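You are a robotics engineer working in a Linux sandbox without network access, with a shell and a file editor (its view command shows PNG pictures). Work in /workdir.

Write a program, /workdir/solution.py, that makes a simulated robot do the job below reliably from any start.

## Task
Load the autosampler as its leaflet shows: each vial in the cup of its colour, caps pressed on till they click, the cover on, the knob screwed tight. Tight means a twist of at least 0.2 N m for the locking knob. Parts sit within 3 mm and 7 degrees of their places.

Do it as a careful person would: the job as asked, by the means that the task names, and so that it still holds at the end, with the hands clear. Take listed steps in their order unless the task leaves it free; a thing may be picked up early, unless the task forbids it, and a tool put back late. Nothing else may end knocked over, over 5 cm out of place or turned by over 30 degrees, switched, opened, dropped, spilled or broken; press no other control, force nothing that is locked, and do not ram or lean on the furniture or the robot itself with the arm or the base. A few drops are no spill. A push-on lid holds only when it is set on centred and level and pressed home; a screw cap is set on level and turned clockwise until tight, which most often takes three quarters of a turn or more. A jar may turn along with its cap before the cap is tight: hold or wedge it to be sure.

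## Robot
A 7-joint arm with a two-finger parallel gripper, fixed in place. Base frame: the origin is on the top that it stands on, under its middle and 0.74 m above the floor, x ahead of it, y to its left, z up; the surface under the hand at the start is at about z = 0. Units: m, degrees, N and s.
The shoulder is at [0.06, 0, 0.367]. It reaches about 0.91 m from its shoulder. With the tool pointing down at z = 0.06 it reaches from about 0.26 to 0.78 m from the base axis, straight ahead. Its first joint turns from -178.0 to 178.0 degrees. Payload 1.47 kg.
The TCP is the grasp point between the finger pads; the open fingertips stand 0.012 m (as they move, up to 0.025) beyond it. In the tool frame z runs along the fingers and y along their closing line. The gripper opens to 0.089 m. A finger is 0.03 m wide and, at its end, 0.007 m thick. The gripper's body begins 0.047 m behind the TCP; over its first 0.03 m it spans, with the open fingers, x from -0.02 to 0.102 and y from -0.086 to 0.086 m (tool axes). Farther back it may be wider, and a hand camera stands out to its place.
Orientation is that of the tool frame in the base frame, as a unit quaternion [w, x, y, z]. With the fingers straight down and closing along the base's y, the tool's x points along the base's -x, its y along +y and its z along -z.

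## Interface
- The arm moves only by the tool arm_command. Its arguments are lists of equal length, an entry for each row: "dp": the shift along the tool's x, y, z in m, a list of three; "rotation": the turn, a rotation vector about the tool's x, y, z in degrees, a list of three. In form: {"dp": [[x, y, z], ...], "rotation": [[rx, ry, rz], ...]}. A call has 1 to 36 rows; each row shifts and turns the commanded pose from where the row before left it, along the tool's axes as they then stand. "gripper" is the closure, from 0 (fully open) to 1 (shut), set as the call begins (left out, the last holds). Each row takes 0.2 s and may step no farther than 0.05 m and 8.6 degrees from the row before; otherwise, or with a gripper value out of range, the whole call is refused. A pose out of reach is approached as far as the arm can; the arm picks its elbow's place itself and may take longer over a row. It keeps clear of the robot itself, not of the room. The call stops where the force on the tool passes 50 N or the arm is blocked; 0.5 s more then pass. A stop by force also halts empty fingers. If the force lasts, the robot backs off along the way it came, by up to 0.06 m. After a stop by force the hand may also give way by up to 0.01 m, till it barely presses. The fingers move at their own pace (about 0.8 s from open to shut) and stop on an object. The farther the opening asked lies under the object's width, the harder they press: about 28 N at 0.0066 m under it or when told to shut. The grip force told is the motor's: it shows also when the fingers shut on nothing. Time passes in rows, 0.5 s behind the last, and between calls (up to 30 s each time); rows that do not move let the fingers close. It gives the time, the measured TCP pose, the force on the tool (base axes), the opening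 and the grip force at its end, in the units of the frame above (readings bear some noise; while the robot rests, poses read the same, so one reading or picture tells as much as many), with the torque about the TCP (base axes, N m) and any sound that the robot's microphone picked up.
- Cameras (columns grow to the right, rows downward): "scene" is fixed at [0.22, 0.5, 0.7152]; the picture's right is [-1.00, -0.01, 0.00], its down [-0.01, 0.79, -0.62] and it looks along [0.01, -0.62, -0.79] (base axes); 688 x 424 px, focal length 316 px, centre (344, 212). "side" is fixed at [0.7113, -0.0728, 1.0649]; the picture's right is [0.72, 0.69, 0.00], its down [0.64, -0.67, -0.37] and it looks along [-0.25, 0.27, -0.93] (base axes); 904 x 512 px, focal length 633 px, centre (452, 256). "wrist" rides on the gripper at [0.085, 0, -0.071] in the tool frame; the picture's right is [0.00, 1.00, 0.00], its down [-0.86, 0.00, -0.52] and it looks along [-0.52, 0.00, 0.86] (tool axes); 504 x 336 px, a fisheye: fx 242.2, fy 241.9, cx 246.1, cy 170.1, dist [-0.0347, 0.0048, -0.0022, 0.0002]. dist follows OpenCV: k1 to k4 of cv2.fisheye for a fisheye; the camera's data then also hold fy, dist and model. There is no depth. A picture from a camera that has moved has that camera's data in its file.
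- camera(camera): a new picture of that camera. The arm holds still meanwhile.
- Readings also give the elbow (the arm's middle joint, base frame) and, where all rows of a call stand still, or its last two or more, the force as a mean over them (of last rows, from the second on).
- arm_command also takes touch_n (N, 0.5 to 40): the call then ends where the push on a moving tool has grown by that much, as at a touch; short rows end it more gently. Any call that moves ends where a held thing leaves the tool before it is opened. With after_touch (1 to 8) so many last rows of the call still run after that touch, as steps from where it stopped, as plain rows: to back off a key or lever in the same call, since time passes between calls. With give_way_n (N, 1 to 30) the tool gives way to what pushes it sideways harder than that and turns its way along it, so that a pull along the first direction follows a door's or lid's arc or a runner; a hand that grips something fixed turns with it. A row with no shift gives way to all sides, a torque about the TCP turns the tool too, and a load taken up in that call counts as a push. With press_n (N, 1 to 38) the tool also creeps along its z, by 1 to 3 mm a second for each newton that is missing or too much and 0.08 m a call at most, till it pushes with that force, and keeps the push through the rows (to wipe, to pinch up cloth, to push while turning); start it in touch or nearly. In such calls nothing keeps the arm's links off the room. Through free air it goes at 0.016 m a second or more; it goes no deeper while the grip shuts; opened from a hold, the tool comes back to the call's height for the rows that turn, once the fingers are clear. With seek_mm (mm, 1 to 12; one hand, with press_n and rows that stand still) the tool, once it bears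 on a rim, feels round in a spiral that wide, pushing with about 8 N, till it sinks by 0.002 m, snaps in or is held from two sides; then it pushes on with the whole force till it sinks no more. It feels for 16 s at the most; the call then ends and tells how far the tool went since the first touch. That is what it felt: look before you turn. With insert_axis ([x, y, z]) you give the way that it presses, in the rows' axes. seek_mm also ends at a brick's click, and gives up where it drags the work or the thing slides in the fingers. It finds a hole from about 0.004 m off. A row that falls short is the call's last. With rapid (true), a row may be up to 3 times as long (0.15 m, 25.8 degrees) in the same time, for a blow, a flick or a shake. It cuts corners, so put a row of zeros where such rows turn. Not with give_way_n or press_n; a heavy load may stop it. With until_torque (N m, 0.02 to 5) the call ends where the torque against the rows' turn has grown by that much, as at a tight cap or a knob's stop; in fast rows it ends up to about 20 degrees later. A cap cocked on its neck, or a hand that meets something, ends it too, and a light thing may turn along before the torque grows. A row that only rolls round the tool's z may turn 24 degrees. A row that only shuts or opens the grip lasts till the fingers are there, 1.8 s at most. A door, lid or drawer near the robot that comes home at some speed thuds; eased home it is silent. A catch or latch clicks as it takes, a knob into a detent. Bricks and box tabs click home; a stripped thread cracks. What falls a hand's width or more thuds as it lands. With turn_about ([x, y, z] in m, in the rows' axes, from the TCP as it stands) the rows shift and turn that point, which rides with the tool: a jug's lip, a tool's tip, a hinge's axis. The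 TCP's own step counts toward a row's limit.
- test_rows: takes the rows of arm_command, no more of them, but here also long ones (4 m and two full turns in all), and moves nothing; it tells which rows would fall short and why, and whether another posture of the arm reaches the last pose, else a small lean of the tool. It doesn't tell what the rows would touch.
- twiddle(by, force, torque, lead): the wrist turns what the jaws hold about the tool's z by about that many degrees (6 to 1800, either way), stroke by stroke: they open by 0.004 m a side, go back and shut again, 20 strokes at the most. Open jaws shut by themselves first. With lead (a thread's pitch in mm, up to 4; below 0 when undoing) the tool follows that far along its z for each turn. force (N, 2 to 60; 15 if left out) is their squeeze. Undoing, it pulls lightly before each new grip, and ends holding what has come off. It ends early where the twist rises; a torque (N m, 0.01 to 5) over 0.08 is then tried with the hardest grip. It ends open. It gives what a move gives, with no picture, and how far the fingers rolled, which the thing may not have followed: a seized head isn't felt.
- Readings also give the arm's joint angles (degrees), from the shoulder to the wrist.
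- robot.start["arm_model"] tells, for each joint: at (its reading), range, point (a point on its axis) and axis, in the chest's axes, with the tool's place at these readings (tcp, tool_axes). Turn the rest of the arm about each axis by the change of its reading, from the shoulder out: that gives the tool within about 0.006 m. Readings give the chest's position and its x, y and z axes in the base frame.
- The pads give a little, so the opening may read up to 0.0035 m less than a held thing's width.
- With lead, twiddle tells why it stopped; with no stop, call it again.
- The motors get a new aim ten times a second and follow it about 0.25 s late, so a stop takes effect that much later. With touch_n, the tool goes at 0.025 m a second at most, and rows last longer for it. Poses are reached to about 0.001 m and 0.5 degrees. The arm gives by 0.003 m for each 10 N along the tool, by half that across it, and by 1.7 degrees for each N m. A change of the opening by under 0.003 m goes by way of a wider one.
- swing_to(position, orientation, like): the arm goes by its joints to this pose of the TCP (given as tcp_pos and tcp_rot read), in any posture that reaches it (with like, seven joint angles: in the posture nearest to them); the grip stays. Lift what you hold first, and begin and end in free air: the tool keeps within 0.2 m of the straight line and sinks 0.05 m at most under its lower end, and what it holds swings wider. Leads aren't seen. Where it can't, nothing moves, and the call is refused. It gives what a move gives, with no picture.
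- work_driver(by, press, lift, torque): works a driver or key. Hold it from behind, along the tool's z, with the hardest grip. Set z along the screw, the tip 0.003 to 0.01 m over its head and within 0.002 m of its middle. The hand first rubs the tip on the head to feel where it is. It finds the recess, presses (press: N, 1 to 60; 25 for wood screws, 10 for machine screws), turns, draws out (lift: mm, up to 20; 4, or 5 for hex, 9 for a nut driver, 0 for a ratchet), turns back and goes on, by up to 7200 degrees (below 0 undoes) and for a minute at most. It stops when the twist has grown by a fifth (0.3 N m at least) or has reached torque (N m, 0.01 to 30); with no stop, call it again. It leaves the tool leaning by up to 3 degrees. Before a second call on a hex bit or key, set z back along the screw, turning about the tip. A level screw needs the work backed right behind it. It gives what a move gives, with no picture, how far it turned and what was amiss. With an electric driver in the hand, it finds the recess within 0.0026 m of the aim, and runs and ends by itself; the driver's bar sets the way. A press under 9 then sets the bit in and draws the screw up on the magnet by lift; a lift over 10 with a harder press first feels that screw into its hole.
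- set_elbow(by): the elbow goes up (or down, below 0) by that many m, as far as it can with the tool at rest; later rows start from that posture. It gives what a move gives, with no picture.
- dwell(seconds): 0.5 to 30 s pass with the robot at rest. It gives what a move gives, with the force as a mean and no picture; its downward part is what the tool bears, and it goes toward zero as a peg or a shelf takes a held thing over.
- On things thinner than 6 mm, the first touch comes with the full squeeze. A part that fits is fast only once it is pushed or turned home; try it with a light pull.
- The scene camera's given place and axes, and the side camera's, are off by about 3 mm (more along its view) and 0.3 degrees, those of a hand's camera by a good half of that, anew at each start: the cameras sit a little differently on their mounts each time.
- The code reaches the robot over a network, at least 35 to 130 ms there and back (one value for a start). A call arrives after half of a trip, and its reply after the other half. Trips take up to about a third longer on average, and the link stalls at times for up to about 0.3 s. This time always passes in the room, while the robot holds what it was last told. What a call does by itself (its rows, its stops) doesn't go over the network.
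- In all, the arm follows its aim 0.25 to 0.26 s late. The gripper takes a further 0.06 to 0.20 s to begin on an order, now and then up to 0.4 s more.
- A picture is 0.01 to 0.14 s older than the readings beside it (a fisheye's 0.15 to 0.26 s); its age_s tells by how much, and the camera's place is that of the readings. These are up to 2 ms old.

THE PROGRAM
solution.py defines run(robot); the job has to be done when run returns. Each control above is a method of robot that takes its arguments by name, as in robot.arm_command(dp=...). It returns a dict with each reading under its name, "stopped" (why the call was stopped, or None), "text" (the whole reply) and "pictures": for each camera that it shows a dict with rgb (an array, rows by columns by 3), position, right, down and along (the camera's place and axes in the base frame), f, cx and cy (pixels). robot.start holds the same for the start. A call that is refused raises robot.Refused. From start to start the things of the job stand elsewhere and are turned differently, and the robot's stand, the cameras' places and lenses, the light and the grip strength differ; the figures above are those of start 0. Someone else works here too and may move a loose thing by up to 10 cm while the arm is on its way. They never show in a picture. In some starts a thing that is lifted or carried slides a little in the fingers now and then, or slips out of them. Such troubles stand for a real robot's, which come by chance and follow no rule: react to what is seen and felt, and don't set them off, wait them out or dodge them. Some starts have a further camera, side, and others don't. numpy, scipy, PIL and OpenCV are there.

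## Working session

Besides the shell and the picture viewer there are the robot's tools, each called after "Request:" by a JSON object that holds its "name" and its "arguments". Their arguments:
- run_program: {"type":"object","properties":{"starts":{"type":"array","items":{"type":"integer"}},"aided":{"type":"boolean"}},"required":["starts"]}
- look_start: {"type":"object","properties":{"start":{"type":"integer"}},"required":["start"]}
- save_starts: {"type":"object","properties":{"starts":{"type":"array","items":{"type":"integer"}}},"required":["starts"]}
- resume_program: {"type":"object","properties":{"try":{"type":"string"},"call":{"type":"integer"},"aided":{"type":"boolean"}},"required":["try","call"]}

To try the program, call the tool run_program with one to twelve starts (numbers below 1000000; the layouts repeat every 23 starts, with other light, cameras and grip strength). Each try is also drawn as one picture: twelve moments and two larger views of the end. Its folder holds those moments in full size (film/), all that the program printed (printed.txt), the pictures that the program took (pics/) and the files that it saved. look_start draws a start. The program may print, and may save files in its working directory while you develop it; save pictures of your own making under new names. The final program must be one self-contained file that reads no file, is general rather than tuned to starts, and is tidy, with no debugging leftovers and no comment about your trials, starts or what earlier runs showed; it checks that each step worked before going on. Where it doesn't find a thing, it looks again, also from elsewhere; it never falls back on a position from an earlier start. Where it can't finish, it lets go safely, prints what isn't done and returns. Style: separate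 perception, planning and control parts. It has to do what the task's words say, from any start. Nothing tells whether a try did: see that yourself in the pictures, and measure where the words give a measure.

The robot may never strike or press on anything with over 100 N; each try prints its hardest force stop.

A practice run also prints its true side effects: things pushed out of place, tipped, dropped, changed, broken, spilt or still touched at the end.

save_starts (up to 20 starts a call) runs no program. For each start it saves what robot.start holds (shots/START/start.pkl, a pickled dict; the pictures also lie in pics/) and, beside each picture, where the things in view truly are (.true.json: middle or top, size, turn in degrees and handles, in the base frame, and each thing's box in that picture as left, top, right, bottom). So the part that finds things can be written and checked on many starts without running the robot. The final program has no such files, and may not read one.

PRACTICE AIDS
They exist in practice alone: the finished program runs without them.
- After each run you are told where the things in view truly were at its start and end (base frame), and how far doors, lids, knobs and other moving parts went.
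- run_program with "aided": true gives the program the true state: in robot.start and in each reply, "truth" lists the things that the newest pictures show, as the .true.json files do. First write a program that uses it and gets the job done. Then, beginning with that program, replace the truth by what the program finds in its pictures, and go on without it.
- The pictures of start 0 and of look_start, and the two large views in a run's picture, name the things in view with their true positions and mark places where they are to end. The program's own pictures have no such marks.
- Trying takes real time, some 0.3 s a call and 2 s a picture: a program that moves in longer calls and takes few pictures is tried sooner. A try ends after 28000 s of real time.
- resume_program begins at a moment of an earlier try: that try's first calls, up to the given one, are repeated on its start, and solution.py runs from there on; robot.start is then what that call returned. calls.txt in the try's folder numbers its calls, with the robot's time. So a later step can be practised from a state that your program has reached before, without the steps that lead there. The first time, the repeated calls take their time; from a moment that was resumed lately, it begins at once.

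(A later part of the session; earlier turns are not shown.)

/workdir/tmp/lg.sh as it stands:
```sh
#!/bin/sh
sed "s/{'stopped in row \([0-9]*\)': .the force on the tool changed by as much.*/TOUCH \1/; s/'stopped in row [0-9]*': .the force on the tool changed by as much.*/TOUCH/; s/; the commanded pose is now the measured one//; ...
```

View /workdir/tmp/m1.png

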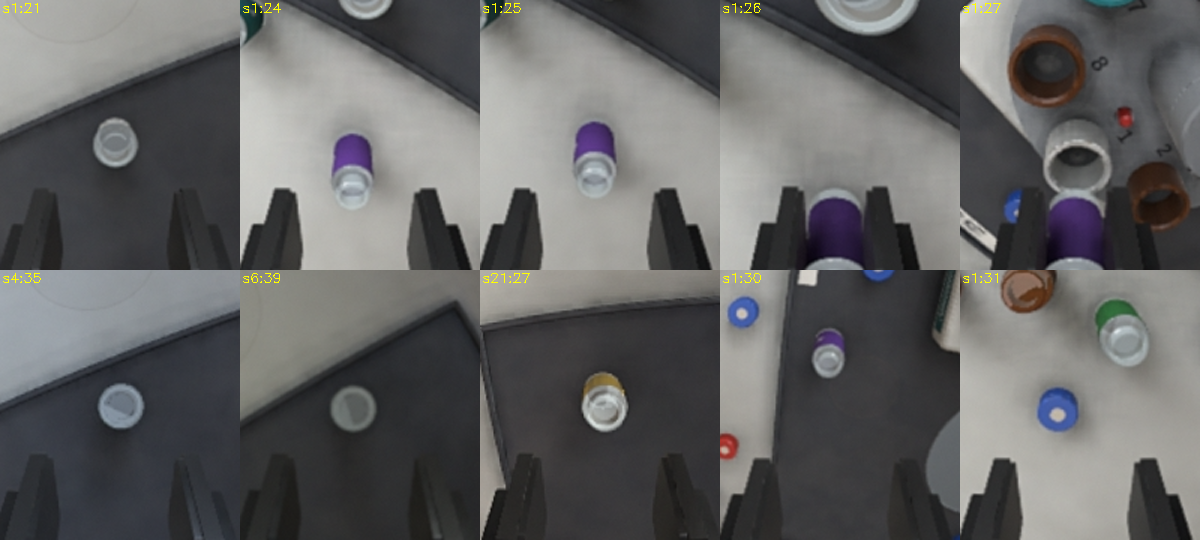

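```bash
cd /workdir; sh tmp/lg.sh runs/020_start3 165 | sed -n '/SLOT blue cap at cup 6/,$p' | grep -v rerr | grep -v '^carousel' | sed -n '3,8p;27,44p' | cut -c1-150; grep -c "sounds \['snap'\]" runs/020_start[57]/log.txt; grep -h -E "heard" runs/020_*/log.txt | grep -o "'heard': '[^']*'" | sort | uniq -c; sh tmp/lg.sh runs/020_start4 165 | sed -n '/SLOT carousel/,/TROUBLE/p' | grep -v rerr | sed -n '7,14p' | cut -c1-200
```

```text
 #244 540.3 n27 -> [ 86.5 249.2 99.7] r-1 t-7.6 F [ 0.2 -0.1 0. ] g40.3/0 q3=38 
 #246 542.3 n7 -> [ 84.7 244.5 75.4] r-1 t-7.6 F [ 0.1 -0.1 0.2] g40.3/0 q3=35 
 #247 545.5 n13 {'touch_n': 4.0} -> [ 85.8 240.4 29.9] r-1 t-7.6 F [ 0.1 -0.1 -0.1] g40.3/0 q3=10 
 #248 546.6 n1 {'gripper': 1.0} -> [ 85.8 240.4 29.9] r-1 t-7.6 F [-0.1 -0.2 0.2] g0.0/19 q3=10 
 #249 547.8 n1 {'gripper': 0.547} -> [ 85.8 240.4 29.9] r-1 t-7.6 F [ 0.2 0. -0.1] g39.7/0 q3=10 
 #250 550.5 n11 -> [ 87. 249.6 98.5] r-1 t-7.6 F [0.2 0.1 0.2] g39.7/0 q3=41 
 #266 585.2 n22 -> [411.8 44.2 180.3] r-45 t0.0 F [ 0.3 -0. 0.2] g33.2/0 q3=0 
 #268 590.1 n21 -> [412.1 43.6 180.7] r45 t-0.1 F [ 0. 0.1 -0. ] g33.2/0 q3=-6 
 #270 597.7 n29 -> [381.5 690.3 233.1] r32 t20.2 F [0.1 0.1 0. ] g33.2/0 q3=16 
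 #272 601.8 n17 -> [325.7 714.3 234.5] r-32 t19.9 F [ 0. 0.1 -0.1] g33.2/0 q3=-10 
 #274 605.5 n15 -> [112.3 702.7 242.4] r-31 t9.8 F [ 0.2 -0.2 0. ] g33.2/0 q3=-1 
 #276 609.6 n17 -> [134.3 701.1 242.4] r31 t10.0 F [-0.1 -0.1 -0.2] g33.2/0 q3=15 
 #278 613.3 n15 -> [117.8 468.2 241.4] r29 t0.1 F [ 0. -0.1 0. ] g33.2/0 q3=15 
 #280 617.4 n17 -> [137.6 465.7 241.9] r-28 t-0.1 F [ 0.1 0.2 -0. ] g33.2/0 q3=12 
 #282 621.3 n16 -> [140.9 194.1 241.4] r-26 t-0.2 F [ 0.1 -0.1 -0.1] g33.2/0 q3=2 
 #284 625.4 n17 -> [121.7 199.9 242. ] r28 t-0.2 F [-0.1 -0.3 -0.2] g33.2/0 q3=-8 
 #286 629.6 n18 -> [409.4 105.3 242.4] r29 t-0.2 F [-0. -0.1 0.1] g33.2/0 q3=-34 
 #288 633.7 n17 -> [413.2 87.1 241.8] r-28 t-0.3 F [-0.1 0. 0. ] g33.2/0 q3=-28 
 #290 640.1 n1 {'gripper': 0.545} -> [413.6 86.9 241.7] r-28 t-0.3 F [ 0.2 -0. -0.4] g40.2/0 q3=-28 
 #291 646.3 n28 -> [ 27.9 259.3 92.8] r-7 t-29.9 F [-0.4 -0. -0.2] g40.2/0 q3=6 
 #293 648.4 n7 -> [ 28.2 246. 71.7] r-7 t-29.9 F [ 0.2 -0.1 0.1] g40.2/0 q3=6 
 #294 651.5 n13 {'touch_n': 4.0} -> [ 28.4 224.7 32.3] r-8 t-29.9 F [-0.1 0.2 -0.4] g40.2/0 q3=6 
 #295 652.7 n1 {'gripper': 1.0} -> [ 28.4 224.6 32.3] r-8 t-29.9 F [-0.1 -0.1 -0.1] g23.6/25 q3=6 
 #297 657.2 n24 -> [ 33.5 355.9 88. ] r-4 t-30.0 F [-0.2 -0.1 -0.2] g0.0/19 q3=5 {'stopped in row 20': 'the held thing left the tool'}
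runs/020_start5/log.txt:7
runs/020_start7/log.txt:8
     21 'heard': 'snap'
 #42 130.4 n25 -> [ 501.5 -324.8 209.8] r6 t7.5 F [ 0.1 0.2 -2.6] g32.6/28 q3=0 
held carousel was [-7.7 -0.1 59.2] d [-0. 0. 0.1] rot [-0. -0.2 0. ] score 0.72
 before 0.72
 #44 132.0 n3 -> [ 501.7 -324.2 208.2] r6 t7.5 F [-0.2 -0. -2.8] g32.6/28 q3=0 
 #45 135.3 n25 {'touch_n': 3.0} -> [ 501.7 -325.8 152.8] r6 t7.5 F [-0.7 0.9 -1.1] g32.5/28 q3=0 TOUCH 14
 #46 136.4 n14 {'touch_n': 7.0} -> [ 501.6 -325.7 152.6] r6 t7.5 F [ 0.3 0.2 -3.2] g32.5/28 q3=0 TOUCH 3
 #47 140.6 n3 {'press_n': 8.0, 'seek_mm': 4.0} -> [ 501.1 -325.3 118.9] r7 t7.7 F [-0.7 0.4 0.3] g32.5/28 q3=0 {'the tool went since the first touch': [-0.0008, 0.00
 #48 143.8 n13 -> [ 501. -325.2 211.2] r7 t7.7 F [-0.1 -0.1 -2.4] g31.6/28 q3=0 
```

```bash
cd /workdir; sh tmp/lg.sh runs/020_start3 165 | sed -n '/#24[0-9] /,$p' | grep -E "picture|TROUBLE|held|before" | sed 's/rerr.*//' | tr '\n' '|' | cut -c1-1500; echo; sh tmp/lg.sh runs/020_start5 190 | grep -B8 "sounds \[\]" | grep -v rerr; sh tmp/lg.sh runs/020_start3 190 | tail -9 | grep -v rerr | head -5;  sh tmp/lg.sh runs/020_start4 165 | sed -n '/SLOT carousel/,/SLOT white/p' | grep -E "picture|held|seek" | cut -c1-100| tr '\n' '|'
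```

```text
 #245 picture 62 |TROUBLE the fingers did not close on it| #254 picture 63 | #258 picture 64 | #260 picture 65 |held blue cap was [-1.2 0.3 27.1] d [-0.3 -0. 0.4] rot [ 0. 3.7 -0. ] score 0.67| before 0.63| #267 picture 66 | #269 picture 67 | #271 picture 68 | #273 picture 69 | #275 picture 70 | #277 picture 71 | #279 picture 72 | #281 picture 73 | #283 picture 74 | #285 picture 75 | #287 picture 76 | #289 picture 77 | #292 picture 78 | #296 picture 79 | #297 657.2 n24 -> [ 33.5 355.9 88. ] r-4 t-30.0 F [-0.2 -0.1 -0.2] g0.0/19 q3=5 {'stopped in row 20': 'the held thing left the tool'}|TROUBLE it slipped out of the fingers| #299 picture 80 | #301 picture 81 | #304 picture 82 | #308 picture 83 | #310 picture 84 |held blue cap was [-0.7 0.4 27.3] d [ 0.5 -0.1 0.1] rot [-0. 4.3 0. ] score 0.52| before 0.5| #317 picture 85 |held blue cap was [-0.7 0.4 27.3] d [-0.2 0. 0.9] rot [-0. 3.7 -0. ] score 0.51| before 0.47| #324 picture 86 |held blue cap was [-0.7 0.4 27.3] d [-0.2 -0. 0.9] rot [0. 3.8 0. ] score 0.48| before 0.48|TROUBLE it does not go in| #336 picture 87 | #340 picture 88 | #342 picture 89 |held blue cap was [ 0.1 0.5 26.7] d [-2.3 -0. 3.2] rot [-0. 0.3 0. ] score 0.55| before 0.51| #349 picture 90 |held blue cap was [ 0.1 0.5 26.7] d [ 0.4 -0.1 0.8] rot [ 0. 7.5 -0. ] score 0.57| before 0.49| #356 picture 91 |held blue cap was [ 0.1 0.5 26.7] d [-1.6 -0.1 2.4] rot [ 0. 0.3 -0. ] score 0.54| before 0.5|TROUBLE it does not go in| #368 picture 92 | #371 picture 93 | #375

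held blue cap was [-0.8 0.3 26.2] d [-2.1 -0.1 2. ] rot [ 0. -0.7 -0. ] score 0.50
 before 0.46
carousel carousel was [451. 374.7 48. ] d [ 0. -0.1 0. ] rot [0. 0. 0.2] score 0.59
 #272 585.9 n3 -> [392.1 376.5 136.7] r-4 t0.9 F [-0. -0.3 -0.1] g23.7/28 q3=20 
 #273 587.1 n7 {'touch_n': 3.0} -> [391.9 376.9 134.1] r-4 t0.9 F [-1.2 -0.5 0.8] g23.7/28 q3=20 TOUCH 3
 #274 588.6 n6 {'touch_n': 7.0} -> [393. 377.5 129.9] r-4 t0.8 F [-0.4 -1. 0.7] g23.7/28 q3=19 TOUCH 5
 #275 590.2 n5 {'press_n': 12.0} -> [394.6 378.8 126.9] r-4 t1.0 F [-1.6 -2.3 8.9] g23.7/28 q3=19 
 #276 591.8 n5 {'press_n': 18.0} -> [394.9 379.8 126.5] r-4 t1.3 F [-3.9 -4.5 16.6] g23.7/28 q3=19 
sounds []
 #393 942.2 n7 {'touch_n': 3.0} -> [376.6 511.9 134.6] r1 t-0.2 F [-0.3 0.2 -0.3] g23.6/26 q3=2 TOUCH 4
 #394 943.5 n6 {'touch_n': 7.0} -> [377. 513.3 134.6] r1 t-0.2 F [ 0.6 -0.5 1.8] g23.6/26 q3=2 TOUCH 3
 #395 960.6 n3 {'press_n': 8.0, 'seek_mm': 4.0} -> [376.9 513.1 134.1] r0 t0.3 F [-0.3 -0.4 7.8] g23.6/26 q3=3 {'the tool went since the first touch': [-0.0001, -0.0001, -0.0002]}
 #396 962.2 n5 -> [374.9 511.9 136.5] r1 t-0.3 F [-0.1 -0.1 -0.1] g23.6/26 q3=3 
TROUBLE it does not go in
 #37 picture 16 rerr [ 1.2 -0.2 -0.4] pose-aim [ 0.2 0.7 -0.2]| #41 picture 17 rerr [ 1.2 -0.5 -0.2] pose-aim [-0.1 -0.1 -0.1]| #43 picture 18 rerr [ 1.2 -0.1 -0.1] pose-aim [ 0.4 0.5 -1.3]|held carousel was [-7.7 -0.1 59.2] d [-0. 0. 0.1] rot [-0. -0.2 0. ] score 0.72| #47 140.6 n3 {'press_n': 8.0, 'seek_mm': 4.0} -> [ 501.1 -325.3 118.9] r7 t7.7 F [-0.7 0.4 0.3] g32| #50 picture 19 rerr [ 1.2 -0.3 -0.3] pose-aim [-0.1 -0.5 0.4]|held carousel was [-7.7 -0.1 59.2] d [-0.3 0.1 -0.5] rot [-0.1 -1. 0.7] score 0.29| #54 170.7 n3 {'press_n': 8.0, 'seek_mm': 4.0} -> [ 501.2 -324.9 120.5] r7 t7.6 F [-0.1 -1.3 5.1] g3| #57 picture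 20 rerr [ 1. -0.3 0. ] pose-aim [-0.5 0.3 -0.1]|held carousel was [-7.7 -0.1 59.2] d [-0.8 -0.2 -0.1] rot [-0. -1.1 0.2] score 0.22| #61 197.2 n3 {'press_n': 8.0, 'seek_mm': 4.0} -> [ 500.5 -325.2 120.8] r6 t7.4 F [0.5 0.4 5.4] g31.| #69 picture 21 rerr [ 1.2 -0.3 -0.1] pose-aim [-0.1 -0.4 0.2]| #73 picture 22 rerr [ 1. -0.2 -0.2] pose-aim [-0.2 -0.3 0.2]| #75 picture 23 rerr [ 0.9 -0.2 -0.3] pose-aim [-0.6 0.6 -0.8]|held carousel was [-0.7 0. 58.3] d [-0.9 -0.1 6.4] rot [-0. -0.9 0.9] score 0.44| #79 239.7 n3 {'press_n': 8.0, 'seek_mm': 4.0} -> [ 500.1 -325. 112.8] r13 t2.2 F [-2. 1.7 0.4] g31.| #83 picture 24 rerr [ 1.1 -0.2 0. ] pose-aim [ 1.3 -0.5 -0.2]| #85 picture 25 rerr [ 1.3 -0.1 -0. ] pose-aim [ 0.8 -1.1 0.5]|
```

```bash
cd /workdir && ls && wc -l dev/p*.py && cat build.sh && cat dev/p0*.py dev/p1*.py
```

```text
__pycache__
build.sh
data
dev
pics
runs
shots
solution.py
start0
tmp
   96 dev/p0_head.py
  128 dev/p1_dims.py
  321 dev/p2_view.py
  275 dev/p3_parts.py
  319 dev/p4_plan.py
  108 dev/p5_ctrl.py
  326 dev/p6_job.py
 1573 total
#!/bin/sh
# build.sh            -> final program;  build.sh dev [experiment] -> with the development log
cd /workdir
if [ "$1" = dev ]; then cat dev/p[0-9]_*.py dev/hook.py $2 > solution.py; else cat dev/p[0-9]_*.py > solution.py; fi
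python3 -m py_compile solution.py && wc -l solution.py
"""Load the autosampler as its leaflet shows.

Order of work: carousel onto the drive, each vial into the cup of its colour,
caps pressed on, cover on, knob screwed tight.

Sections: geometry, dimensions, perception, planning, control, the job.
Lengths are in metres, angles in degrees and poses are 4x4 matrices.
"""
import colorsys
import contextlib
import functools
import itertools
from collections import Counter
from dataclasses import dataclass, replace

import cv2
import numpy as np
from scipy.spatial.transform import Rotation

# =============================================================================
# Geometry
# =============================================================================

UP = np.array([0.0, 0.0, 1.0])


def frame(position=(0, 0, 0), rotation=None):
    pose = np.eye(4)
    pose[:3, 3] = position
    if rotation is not None:
        pose[:3, :3] = rotation
    return pose


def turn(x=0.0, y=0.0, z=0.0):
    """Rotation matrix of a rotation vector in degrees."""
    return Rotation.from_rotvec([x, y, z], degrees=True).as_matrix()


def twist(vector):
    """Pose from a shift and a rotation vector."""
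    return frame(vector[:3], turn(*vector[3:]))


def inverse(pose):
    return frame(-pose[:3, :3].T @ pose[:3, 3], pose[:3, :3].T)


def apply(pose, points):
    return np.asarray(points, float) @ pose[:3, :3].T + pose[:3, 3]


def shifted(pose, shift):
    return frame(pose[:3, 3] + shift, pose[:3, :3])


def unit(vectors):
    vectors = np.asarray(vectors, float)
    return vectors / (np.linalg.norm(vectors, axis=-1, keepdims=True) + 1e-12)


def wrap(angle):
    return (angle + 180.0) % 360.0 - 180.0


def bearing(vector):
    return float(np.degrees(np.arctan2(vector[1], vector[0])))


def heading(angle):
    return np.array([np.cos(np.radians(angle)), np.sin(np.radians(angle)), 0.0])


def angle_between(a, b):
    return float(np.degrees(np.arccos(np.clip(unit(a) @ unit(b), -1.0, 1.0))))


def rotation_between(a, b):
    """Rotation vector, in the axes of pose a, that turns a into b."""
    return Rotation.from_matrix(a[:3, :3].T @ b[:3, :3]).as_rotvec(degrees=True)


def level_distance(a, b):
    return float(np.hypot(a[0] - b[0], a[1] - b[1]))


def grid(*axes):
    """All combinations of the given coordinates, one point to a row."""
    return np.stack(np.meshgrid(*axes, indexing="ij"), -1).reshape(-1, len(axes))


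def spread(reach, step):
    count = int(np.ceil(reach / step))
    return np.arange(-count, count + 1) * step


# =============================================================================
# Dimensions
# =============================================================================

@dataclass(frozen=True, eq=False)
class Shape:
    """A part built of upright cylinders, in a frame at the middle of its foot.

    solids: (x, y, radius, bottom, top)
    rings: (x, y, radius, height) of the circles that show as edges
    lines: straight edges, each a pair of points
    skin: (radius, height, facing up) of the circles on which its colour is read
    boxes: pairs of opposite corners, for a fixture that is not round
    """
    solids: tuple
    rings: tuple
    lines: tuple = ()
    skin: tuple = ()
    boxes: tuple = ()

    @property
    def radius(self):
        return max(solid[2] for solid in self.solids)

    @property
    def height(self):
        return max(solid[4] for solid in self.solids)


def rectangle(x0, x1, y0, y1, z):
    corners = [(x0, y0, z), (x1, y0, z), (x1, y1, z), (x0, y1, z)]
    return tuple(zip(corners, corners[1:] + corners[:1]))


# The station's frame lies on the bench under the spindle: x runs along the
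# tray, y toward the leaflet, and the index pin stands on the -y side.
TRAY = (-0.350, 0.350, -0.200, 0.120)
TRAY_FLOOR, TRAY_LIP, TRAY_LIP_WIDTH = 0.006, 0.010, 0.004
BENCH = (-0.62, 0.62, -0.47, 0.30)
HOUSING_HALF, HOUSING_TOP = 0.085, 0.042
PLATTER_TOP, SPINDLE_TOP = 0.048, 0.144
PIN_Y, PIN_TOP = -0.032, 0.060
LEAFLET_X, LEAFLET_FOOT, LEAFLET_LEAN, LEAFLET_LENGTH = (-0.25, 0.18), 0.15, 28.0, 0.32
WALL_Y = 0.34

CUP_PLACES = [0.060 * heading(45.0 * k - 90.0) for k in range(8)]
CUP_COLOURS = ("white", "brown", "yellow", "green", "purple", "orange", "teal", "brown")
CAP_COLOURS = ("white", "red", "blue", "blue", "blue", "blue", "blue", "red")
HUES = {"red": 1, "brown": 19, "orange": 20, "yellow": 43, "green": 126, "teal": 181, "blue": 222, "purple": 264}
CUP_FLOOR, CUP_TOP = 0.008, 0.028
HUB_TOP = 0.066

DRIVE = Shape(
    solids=((0, 0, 0.006, PLATTER_TOP, 0.094), (0, 0, 0.004, 0.094, SPINDLE_TOP - 0.001),
            (0, PIN_Y, 0.0027, PLATTER_TOP, PIN_TOP)),
    rings=((0, 0, 0.0491, PLATTER_TOP), (0, PIN_Y, 0.0028, PIN_TOP), (0, -0.079, 0.0036, 0.0436)))
STATION = Shape(
    solids=(), rings=((0, 0, 0.0495, PLATTER_TOP),),
    lines=rectangle(*TRAY, TRAY_FLOOR) + rectangle(-0.083, 0.083, -0.083, 0.083, HOUSING_TOP))
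CAROUSEL = Shape(
    solids=((0, 0, 0.0167, CUP_FLOOR, HUB_TOP), (0, 0, 0.078, 0.0, CUP_FLOOR))
    + tuple((x, y, 0.0152, CUP_FLOOR, CUP_TOP) for x, y, _ in CUP_PLACES),
    rings=((0, 0, 0.0167, 0.0656), (0, 0, 0.004, 0.0662), (0, 0, 0.0781, 0.0078))
    + tuple((x, y, r, z) for x, y, _ in CUP_PLACES for r, z in ((0.0152, 0.0279), (0.0111, 0.0275))))
COVER = Shape(
    solids=((0, 0, 0.0208, 0.004, 0.018), (0, 0, 0.078, 0.0, 0.003)),
    rings=((0, 0, 0.0208, 0.0173), (0, 0, 0.0209, 0.0043), (0, 0, 0.0039, 0.0183), (0, 0, 0.0784, 0.0028)))
VIAL = Shape(
    solids=((0, 0, 0.0111, 0.0, 0.0405), (0, 0, 0.0088, 0.0405, 0.052)),
    rings=((0, 0, 0.0111, 0.0078), (0, 0, 0.0112, 0.040), (0, 0, 0.0089, 0.0513), (0, 0, 0.0112, 0.001)),
    skin=tuple((0.0111, z, False) for z in (0.012, 0.020, 0.028, 0.036)))
VIAL_NECK = ((0.0085, 0.047, False), (0.007, 0.052, True))
CUP_SKIN = ((0.0152, 0.019, False), (0.0132, CUP_TOP, True))
CAP = Shape(
    solids=((0, 0, 0.0118, 0.0, 0.012),),
    rings=((0, 0, 0.0117, 0.0006), (0, 0, 0.0117, 0.0113), (0, 0, 0.0042, 0.012)),
    skin=((0.0118, 0.006, False), (0.008, 0.012, True)))
KNOB = Shape(
    solids=((0, 0, 0.0147, 0.0, 0.020),),
    rings=((0, 0, 0.0147, 0.0005), (0, 0, 0.0145, 0.0194)),
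    skin=((0.0147, 0.010, False), (0.008, 0.020, True)))
HOUSING = Shape(solids=((0, 0, 0.050, HOUSING_TOP, PLATTER_TOP),), rings=(),
                boxes=(((-HOUSING_HALF, -HOUSING_HALF, 0.0), (HOUSING_HALF, HOUSING_HALF, HOUSING_TOP)),))
STAND = Shape(solids=((0, 0, 0.115, 0.0, 0.065), (0.06, 0, 0.06, 0.1, 0.5), (-0.11, 0.17, 0.03, 0.1, 1.0)),
              rings=(), boxes=(((-0.14, -0.13, 0.065), (0.14, 0.21, 0.10)),))

SHAPES = {"carousel": CAROUSEL, "cover": COVER, "vial": VIAL, "cap": CAP, "knob": KNOB}
KIT = ([("carousel", ""), ("cover", ""), ("knob", "orange")]
       + [("vial", colour) for colour in CUP_COLOURS] + [("cap", colour) for colour in CAP_COLOURS])

# Heights over the bench of each part's foot: where it meets its counterpart, and when it is home.
ENTRY = {"carousel": SPINDLE_TOP, "vial": 0.076, "cap": 0.108, "cover": SPINDLE_TOP, "knob": SPINDLE_TOP}
HOME = {"carousel": PLATTER_TOP, "vial": 0.056, "cap": 0.100, "cover": 0.114, "knob": 0.132}
KNOB_PITCH = 0.00125

# Where each part is gripped: its width there, and the fingertips' height over its foot.
GRIP_WIDTH = {"carousel": 0.0336, "vial": 0.0223, "cap": 0.0235, "cover": 0.0405, "knob": 0.0294}
GRIP_HEIGHT = {"carousel": 0.0335, "vial": 0.025, "cap": 0.002, "cover": 0.007, "knob": 0.004}

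# The hand, in the tool frame.
CAMERA_MOUNT = frame([0.085, 0.0, -0.071],
                     np.array([[0.0, 1.0, 0.0], [-0.8554, 0.0, -0.518], [-0.518, 0.0, 0.8554]]).T)
FULL_GAP = 0.089
PAD_HALF_WIDTH = 0.016


def fingertip(gap):
    """How far the fingertips stand beyond the TCP at this opening."""
    return float(np.sqrt(0.055 ** 2 - (gap / 2 - 0.009) ** 2)) - 0.0299


def hand_boxes(gap):
    """The hand as boxes, each a pair of opposite corners."""
    tip, half = fingertip(gap), gap / 2
    finger = [(PAD_HALF_WIDTH, 0.007, tip - 0.022, tip), (PAD_HALF_WIDTH, 0.013, tip - 0.042, tip - 0.021),
              (0.019, 0.020, tip - 0.053, tip - 0.039), (0.019, 0.040, -0.095, tip - 0.053)]
    boxes = []
    for width, thickness, back, front in finger:
        boxes.append([(-width, half, back), (width, half + thickness, front)])
        boxes.append([(-width, -half - thickness, back), (width, -half, front)])
    boxes += [[(-0.021, -0.052, -0.080), (0.032, 0.052, -0.047)],
              [(-0.039, -0.052, -0.170), (0.039, 0.052, -0.080)],
              [(-0.061, -0.030, -0.125), (-0.030, 0.030, -0.075)],
              [(0.035, -0.008, -0.130), (0.085, 0.008, -0.085)],
              [(0.070, -0.018, -0.105), (0.113, 0.018, -0.060)]]
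    return np.array(boxes)
```

```bash
cd /workdir && cat dev/p2*.py
```

```text
# =============================================================================
# Perception: pictures and outline fitting
# =============================================================================

def sample(image, pixels):
    """Interpolated values of an image at an array of pixel positions."""
    flat = np.asarray(pixels, np.float32).reshape(-1, 2)
    rows = len(flat) // 1024 + 1
    padded = np.zeros((rows * 1024, 2), np.float32)
    padded[:len(flat)] = flat
    values = cv2.remap(image, padded.reshape(rows, 1024, 2), None, cv2.INTER_LINEAR)
    return values.reshape(rows * 1024, -1)[:len(flat)].reshape(np.shape(pixels)[:-1] + image.shape[2:])


def behind_boxes(points, eye, boxes):
    """Whether the line of sight from the eye to each point crosses a box."""
    way = (points - eye)[:, None, :] + 1e-9
    a, b = (boxes[:, 0] - eye) / way, (boxes[:, 1] - eye) / way
    enter, leave = np.minimum(a, b).max(-1), np.maximum(a, b).min(-1)
    return ((enter < leave) & (enter > 0) & (enter < 1)).any(-1)


def behind_solids(points, eye, solids, margin):
    """Whether the line of sight from each point to the eye crosses a cylinder."""
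    if not len(solids):
        return np.zeros(len(points), bool)
    solids = np.asarray(solids, float)
    way = (eye - points)[:, None, :] + 1e-9
    a = (solids[:, 3] - margin - points[:, None, 2]) / way[..., 2]
    b = (solids[:, 4] + margin - points[:, None, 2]) / way[..., 2]
    enter, leave = np.maximum(np.minimum(a, b), 0.0), np.minimum(np.maximum(a, b), 1.0)
    offset = points[:, None, :2] - solids[:, :2]
    nearest = np.clip(-(offset * way[..., :2]).sum(-1) / (way[..., :2] ** 2).sum(-1), enter, leave)
    miss = np.linalg.norm(offset + nearest[..., None] * way[..., :2], axis=-1)
    return ((enter < leave) & (miss < solids[:, 2] + margin)).any(-1)


class View:
    """One picture with its camera. A wrist picture also knows the hand in it."""

    def __init__(self, picture, gap=None, mount_error=np.eye(4)):
        axes = np.array([picture["right"], picture["down"], picture["along"]], float).T
        self.given = frame(picture["position"], Rotation.from_matrix(axes).as_matrix())
        self.pose = self.given @ mount_error
        self.focal = np.array([picture["f"], picture.get("fy", picture["f"])], float)
        self.centre = np.array([picture["cx"], picture["cy"]], float)
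        self.lens = np.array(picture["dist"], float) if picture.get("model") == "fisheye" else None
        self.rgb = np.asarray(picture["rgb"], np.float32)
        self.gap = gap

    @property
    def eye(self):
        return self.pose[:3, 3]

    @property
    def tool(self):
        return self.given @ inverse(CAMERA_MOUNT)

    def _distort(self, angle):
        return 1.0 + np.polyval(np.append(self.lens[::-1], 0.0), angle ** 2)

    def project(self, points, pose=None):
        local = apply(inverse(self.pose if pose is None else pose), points)
        if self.lens is None:
            return local[..., :2] / np.maximum(local[..., 2:], 1e-3) * self.focal + self.centre
        radial = np.hypot(local[..., 0], local[..., 1]) + 1e-12
        angle = np.minimum(np.arctan2(radial, local[..., 2]), 1.5)
        return local[..., :2] * (angle * self._distort(angle) / radial)[..., None] * self.focal + self.centre

    def rays(self, pixels):
        flat = (np.asarray(pixels, float) - self.centre) / self.focal
        radial = np.linalg.norm(flat, axis=-1, keepdims=True) + 1e-12
        if self.lens is None:
            angle = np.arctan(radial)
        else:
            angle = radial
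            for _ in range(5):
                angle = radial / self._distort(angle)
        return np.concatenate([flat / radial * np.sin(angle), np.cos(angle)], -1) @ self.pose[:3, :3].T

    def on_plane(self, pixels, height):
        """Where the pixels' rays meet a level plane; far away if they point upward."""
        rays = self.rays(pixels)
        return self.eye + rays * (height - self.eye[2]) / np.minimum(rays[..., 2:], -1e-3)

    def pixel_size(self, point):
        return float(np.linalg.norm(point - self.eye) / self.focal[0])

    def in_frame(self, pixels):
        rows, columns = self.rgb.shape[:2]
        inside = ((pixels > 3) & (pixels < (columns - 4, rows - 4))).all(-1)
        if self.lens is not None:
            inside &= np.linalg.norm(pixels - (columns / 2, rows / 2), axis=-1) < 0.475 * columns
        return inside

    def sees(self, points, margin=0.002):
        """Whether points are in the frame and not behind the hand, grown by the margin."""
        seen = self.in_frame(self.project(points))
        if self.gap is not None:
            to_tool = inverse(self.tool)
            boxes = hand_boxes(self.gap)[:9] + np.array([-margin, margin])[:, None]
            seen &= ~behind_boxes(apply(to_tool, points), apply(to_tool, self.eye), boxes)
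        return seen

    def white(self):
        """The colour of the light, from the pale and nearly grey pixels."""
        colours = self.rgb[::4, ::4].reshape(-1, 3)
        brightness = colours.mean(1)
        grey = colours[np.ptp(colours, axis=1) <= np.maximum(0.3 * brightness, 8.0)]
        return np.median(grey[grey.mean(1) >= np.percentile(grey.mean(1), 80)], 0) + 1.0

    def gradients(self):
        smooth = cv2.GaussianBlur(self.rgb, (0, 0), 0.6)
        return [cv2.Scharr(smooth, -1, dx, 1 - dx) / 32.0 for dx in (1, 0)]

    def edge_field(self):
        """Edge direction as a doubled-angle vector, of length 1 on any clear edge."""
        gx, gy = self.gradients
        xx, yy, xy = (gx * gx).sum(-1), (gy * gy).sum(-1), (gx * gy).sum(-1)
        floor = max(8.0 * float(np.percentile((xx + yy)[self.rgb.sum(-1) > 60], 35)), 6.0)
        return np.dstack([xx - yy, 2 * xy]) / (xx + yy + floor)[..., None]

    def clutter(self):
        """How much edge of all directions lies round each pixel: high at small things, low along lines."""
        length = cv2.GaussianBlur(np.linalg.norm(self.edge_field, axis=-1), (0, 0), 6.0)
        return length - np.linalg.norm(cv2.GaussianBlur(self.edge_field, (0, 0), 6.0), axis=-1)


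def contour(shape, eye, spacing):
    """Points and tangents of the edges that a shape shows to an eye in its frame."""
    points, tangents = [], []
    for x, y, radius, z in shape.rings:
        angles = np.linspace(0, 2 * np.pi, int(np.clip(6.3 * radius / spacing, 10, 90)), endpoint=False)
        outward = np.stack([np.cos(angles), np.sin(angles), 0 * angles], -1)
        points.append((x, y, z) + radius * outward)
        tangents.append(np.cross(UP, outward))
    lines = list(shape.lines)
    for x, y, radius, bottom, top in shape.solids:
        distance = level_distance(eye, (x, y))
        if distance > 1.5 * radius and top - bottom > 0.009:
            for side in (-1, 1):
                angle = bearing(eye[:2] - (x, y)) + side * np.degrees(np.arccos(radius / distance))
                foot = (x, y, 0.0) + radius * heading(angle)
                lines.append((foot + bottom * UP, foot + top * UP))
    for start, end in np.array(lines, float).reshape(-1, 2, 3):
        seen_length = np.linalg.norm(np.cross(end - start, unit(eye - start)))
        count = int(min(seen_length / spacing, 40))
        points.append(start + ((np.arange(count) + 0.5) / max(count, 1))[:, None] * (end - start))
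        tangents.append(np.tile(unit(end - start), (count, 1)))
    points, tangents = np.concatenate(points), np.concatenate(tangents)
    shown = ~behind_solids(points, eye, shape.solids, -0.0008)
    return points[shown], tangents[shown]


def unobstructed(view, points, others, held=False):
    """Which points show in a view, given the other (shape, pose) pairs around."""
    shown = view.sees(points, -0.002 if held else 0.002)
    for shape, pose in others:
        local, eye = apply(inverse(pose), points), apply(inverse(pose), view.eye)
        shown &= ~behind_solids(local, eye, shape.solids, 0.001)
        if shape.boxes:
            shown &= ~behind_boxes(local, eye, np.array(shape.boxes))
    return shown


def outline(shape, pose, view, others=(), held=False):
    """The visible edge points of a shape, their normals in the picture, and the visible share."""
    points, tangents = contour(shape, apply(inverse(pose), view.eye), 2.5 * view.pixel_size(pose[:3, 3]))
    shown = unobstructed(view, apply(pose, points), others, held)
    points, tangents = points[shown], tangents[shown]
    along = unit(view.project(apply(pose, points + 1e-4 * tangents)) - view.project(apply(pose, points)))
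    return points, along[:, ::-1] * (1, -1), float(shown.mean())


def edge_agreement(view, pixels, normals):
    """How well the picture's edges follow an outline: 1 for a full match, 0 for none."""
    doubled = np.stack([normals[:, 0] ** 2 - normals[:, 1] ** 2, 2 * normals[:, 0] * normals[:, 1]], -1)
    return (sample(view.edge_field, pixels) * doubled).sum(-1).mean(-1)


def match(shape, pose, views, shifts=np.zeros((1, 3)), others=(), held=False):
    """Edge agreement of a shape for each shift, averaged over the views that show it."""
    total, weights = np.zeros(len(shifts)), 0.0
    for view in views:
        points, normals, share = outline(shape, pose, view, others, held)
        if share > 0.3 and len(points) > 8:
            probes = view.project(apply(pose, points) + 0.001 * np.eye(4, 3, -1)[:, None])
            pixels = probes[0] + np.tensordot(shifts / 0.001, probes[1:] - probes[0], 1)
            weight = share * np.sqrt(len(points))
            total += weight * edge_agreement(view, pixels, normals)
            weights += weight
    return total / max(weights, 1e-9)


def nearest_edges(view, pixels, normals, reach):
    """Offset to the best edge along each normal, in pixels, and a weight for it."""
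    steps = spread(reach + 0.5, 0.25)
    probes = pixels[:, None] + steps[:, None] * normals[:, None]
    gx, gy = (sample(image, probes) for image in view.gradients)
    nx, ny = normals[:, None, :1], normals[:, None, 1:]
    across = np.linalg.norm(gx * nx + gy * ny, axis=-1)
    along = np.linalg.norm(gx * ny - gy * nx, axis=-1)
    before, middle, after = across[:, :-4], across[:, 2:-2], across[:, 4:]
    peaks = (middle >= before) & (middle >= after) & (middle > 1.5 * along[:, 2:-2])
    merit = peaks * np.sqrt(middle) * np.exp(-(steps[2:-2] / reach) ** 2)
    at = np.arange(len(pixels)), merit.argmax(1)
    bend = np.minimum(before[at] - 2 * middle[at] + after[at], -1e-6)
    offset = steps[2:-2][at[1]] + np.clip(0.25 * (before[at] - after[at]) / bend, -0.5, 0.5)
    return offset, peaks[at] * middle[at] / (middle[at] + 6.0)


@dataclass
class Unknown:
    """A shape whose pose is sought. Each row of play is a twist by which it may be off."""
    shape: Shape
    pose: np.ndarray
    play: np.ndarray
    others: tuple = ()
    held: bool = False


def play(x=0.0, y=0.0, z=0.0, roll=0.0, pitch=0.0, yaw=0.0):
    rows = np.diag([x, y, z, roll, pitch, yaw])
    return rows[rows.any(1)]


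MOUNT_PLAY = play(0.002, 0.002, 0.002, 0.2, 0.2, 0.2)


def fit(unknowns, views, mount_play=play(), reaches=(3.0, 2.0, 1.5, 1.2)):
    """Move the unknowns, and the camera on its mount, until the outlines lie on the edges."""
    starts, cameras = [u.pose for u in unknowns], [view.pose for view in views]
    plays = [u.play for u in unknowns] + [mount_play]
    cuts = np.cumsum([len(rows) for rows in plays])

    def moves(values):
        return [twist(part @ rows) for part, rows in zip(np.split(values, cuts[:-1]), plays)]

    def misses(values, pairs):
        *own, mount = moves(values)
        return np.concatenate([
            ((views[v].project(apply(starts[k] @ own[k], points), cameras[v] @ mount) - edges) * normals).sum(1)
            for k, v, points, normals, edges, _ in pairs])

    values = np.zeros(cuts[-1])
    for reach in reaches:
        pairs = []
        for (k, unknown), (v, view) in itertools.product(enumerate(unknowns), enumerate(views)):
            points, normals, _ = outline(unknown.shape, unknown.pose, view, unknown.others, unknown.held)
            if len(points) > 5:
                pixels = view.project(apply(unknown.pose, points))
                offsets, weights = nearest_edges(view, pixels, normals, reach)
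                pairs.append((k, v, points, normals, pixels + offsets[:, None] * normals, weights))
        if not pairs:
            return
        miss, strength = misses(values, pairs), np.concatenate([pair[-1] for pair in pairs])
        slopes = np.stack([misses(values + 0.01 * row, pairs) - miss for row in np.eye(len(values))], 1) / 0.01
        step = np.zeros_like(values)
        for _ in range(5):
            weights = strength / (1 + ((miss + slopes @ step) / (0.35 * reach)) ** 2)
            weighted = slopes.T * weights
            step = -np.linalg.solve(weighted @ slopes + np.eye(len(values)), weighted @ miss + values)
        values = values + step
        *own, mount = moves(values)
        for unknown, start, move in zip(unknowns, starts, own):
            unknown.pose = start @ move
        for view, camera in zip(views, cameras):
            view.pose = camera @ mount


def refine(shape, pose, views, rows, others=(), held=False):
    unknown = Unknown(shape, pose, rows, others, held)
    fit([unknown], views)
    return unknown.pose


def slide(shape, pose, views, reach, others=()):
    """The level shift of a shape, within reach, that matches the views best."""
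    step = max(1.2 * min(view.pixel_size(pose[:3, 3]) for view in views), reach / 20)
    shifts = grid(spread(reach, step), spread(reach, step), [0.0])
    scores = match(shape, pose, views, shifts, others)
    return shifted(pose, shifts[scores.argmax()]), float(scores.max())


def rough_station(views):
    """Where the dark tray with its white housing best explains the pictures."""
    cell, half = 0.008, 55
    xs, ys = np.arange(-0.7, 1.45, cell), np.arange(-1.3, 1.3, cell)
    points = grid(xs, ys, [0.02])
    evidence = np.zeros(len(points), np.float32)
    for view in views:
        seen = view.sees(points)
        colours = sample(cv2.GaussianBlur(view.rgb, (0, 0), 1.0), view.project(points[seen])) + 5.0
        brightness = colours.mean(1)
        light = brightness > np.percentile(brightness, 75)
        balanced = colours / np.median(colours[light] / brightness[light, None], 0)
        grey = np.exp(-(np.ptp(balanced, axis=1) / brightness / 0.2) ** 2)
        evidence[seen] += grey * np.tanh(3.0 * np.log(brightness / (0.55 * np.median(brightness[light]))))
    evidence = evidence.reshape(len(xs), len(ys))
    offsets = grid(spread(half * cell, cell), spread(half * cell, cell), [0.0])
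    distance = np.hypot(points[:, 0], points[:, 1]).reshape(evidence.shape)
    best = (-np.inf, None)
    for yaw in np.arange(0.0, 360.0, 3.0):
        x, y, _ = (offsets @ turn(z=yaw)).T
        beyond = np.maximum.reduce([TRAY[0] - x, x - TRAY[1], TRAY[2] - y, y - TRAY[3]])
        template = np.where(beyond < 0, -1.0, (beyond < 0.05) * 1.0)
        template[np.maximum(abs(x), abs(y)) < HOUSING_HALF] = 3.0
        side = int(np.sqrt(len(template)))
        scores = cv2.filter2D(evidence, -1, template.reshape(side, side).astype(np.float32),
                              borderType=cv2.BORDER_CONSTANT)
        scores[(distance < 0.25) | (distance > 0.9)] = -np.inf
        i, j = np.unravel_index(scores.argmax(), scores.shape)
        if scores[i, j] > best[0]:
            best = (scores[i, j], frame([xs[i], ys[j], 0.0], turn(z=yaw)))
    return best[1]
```

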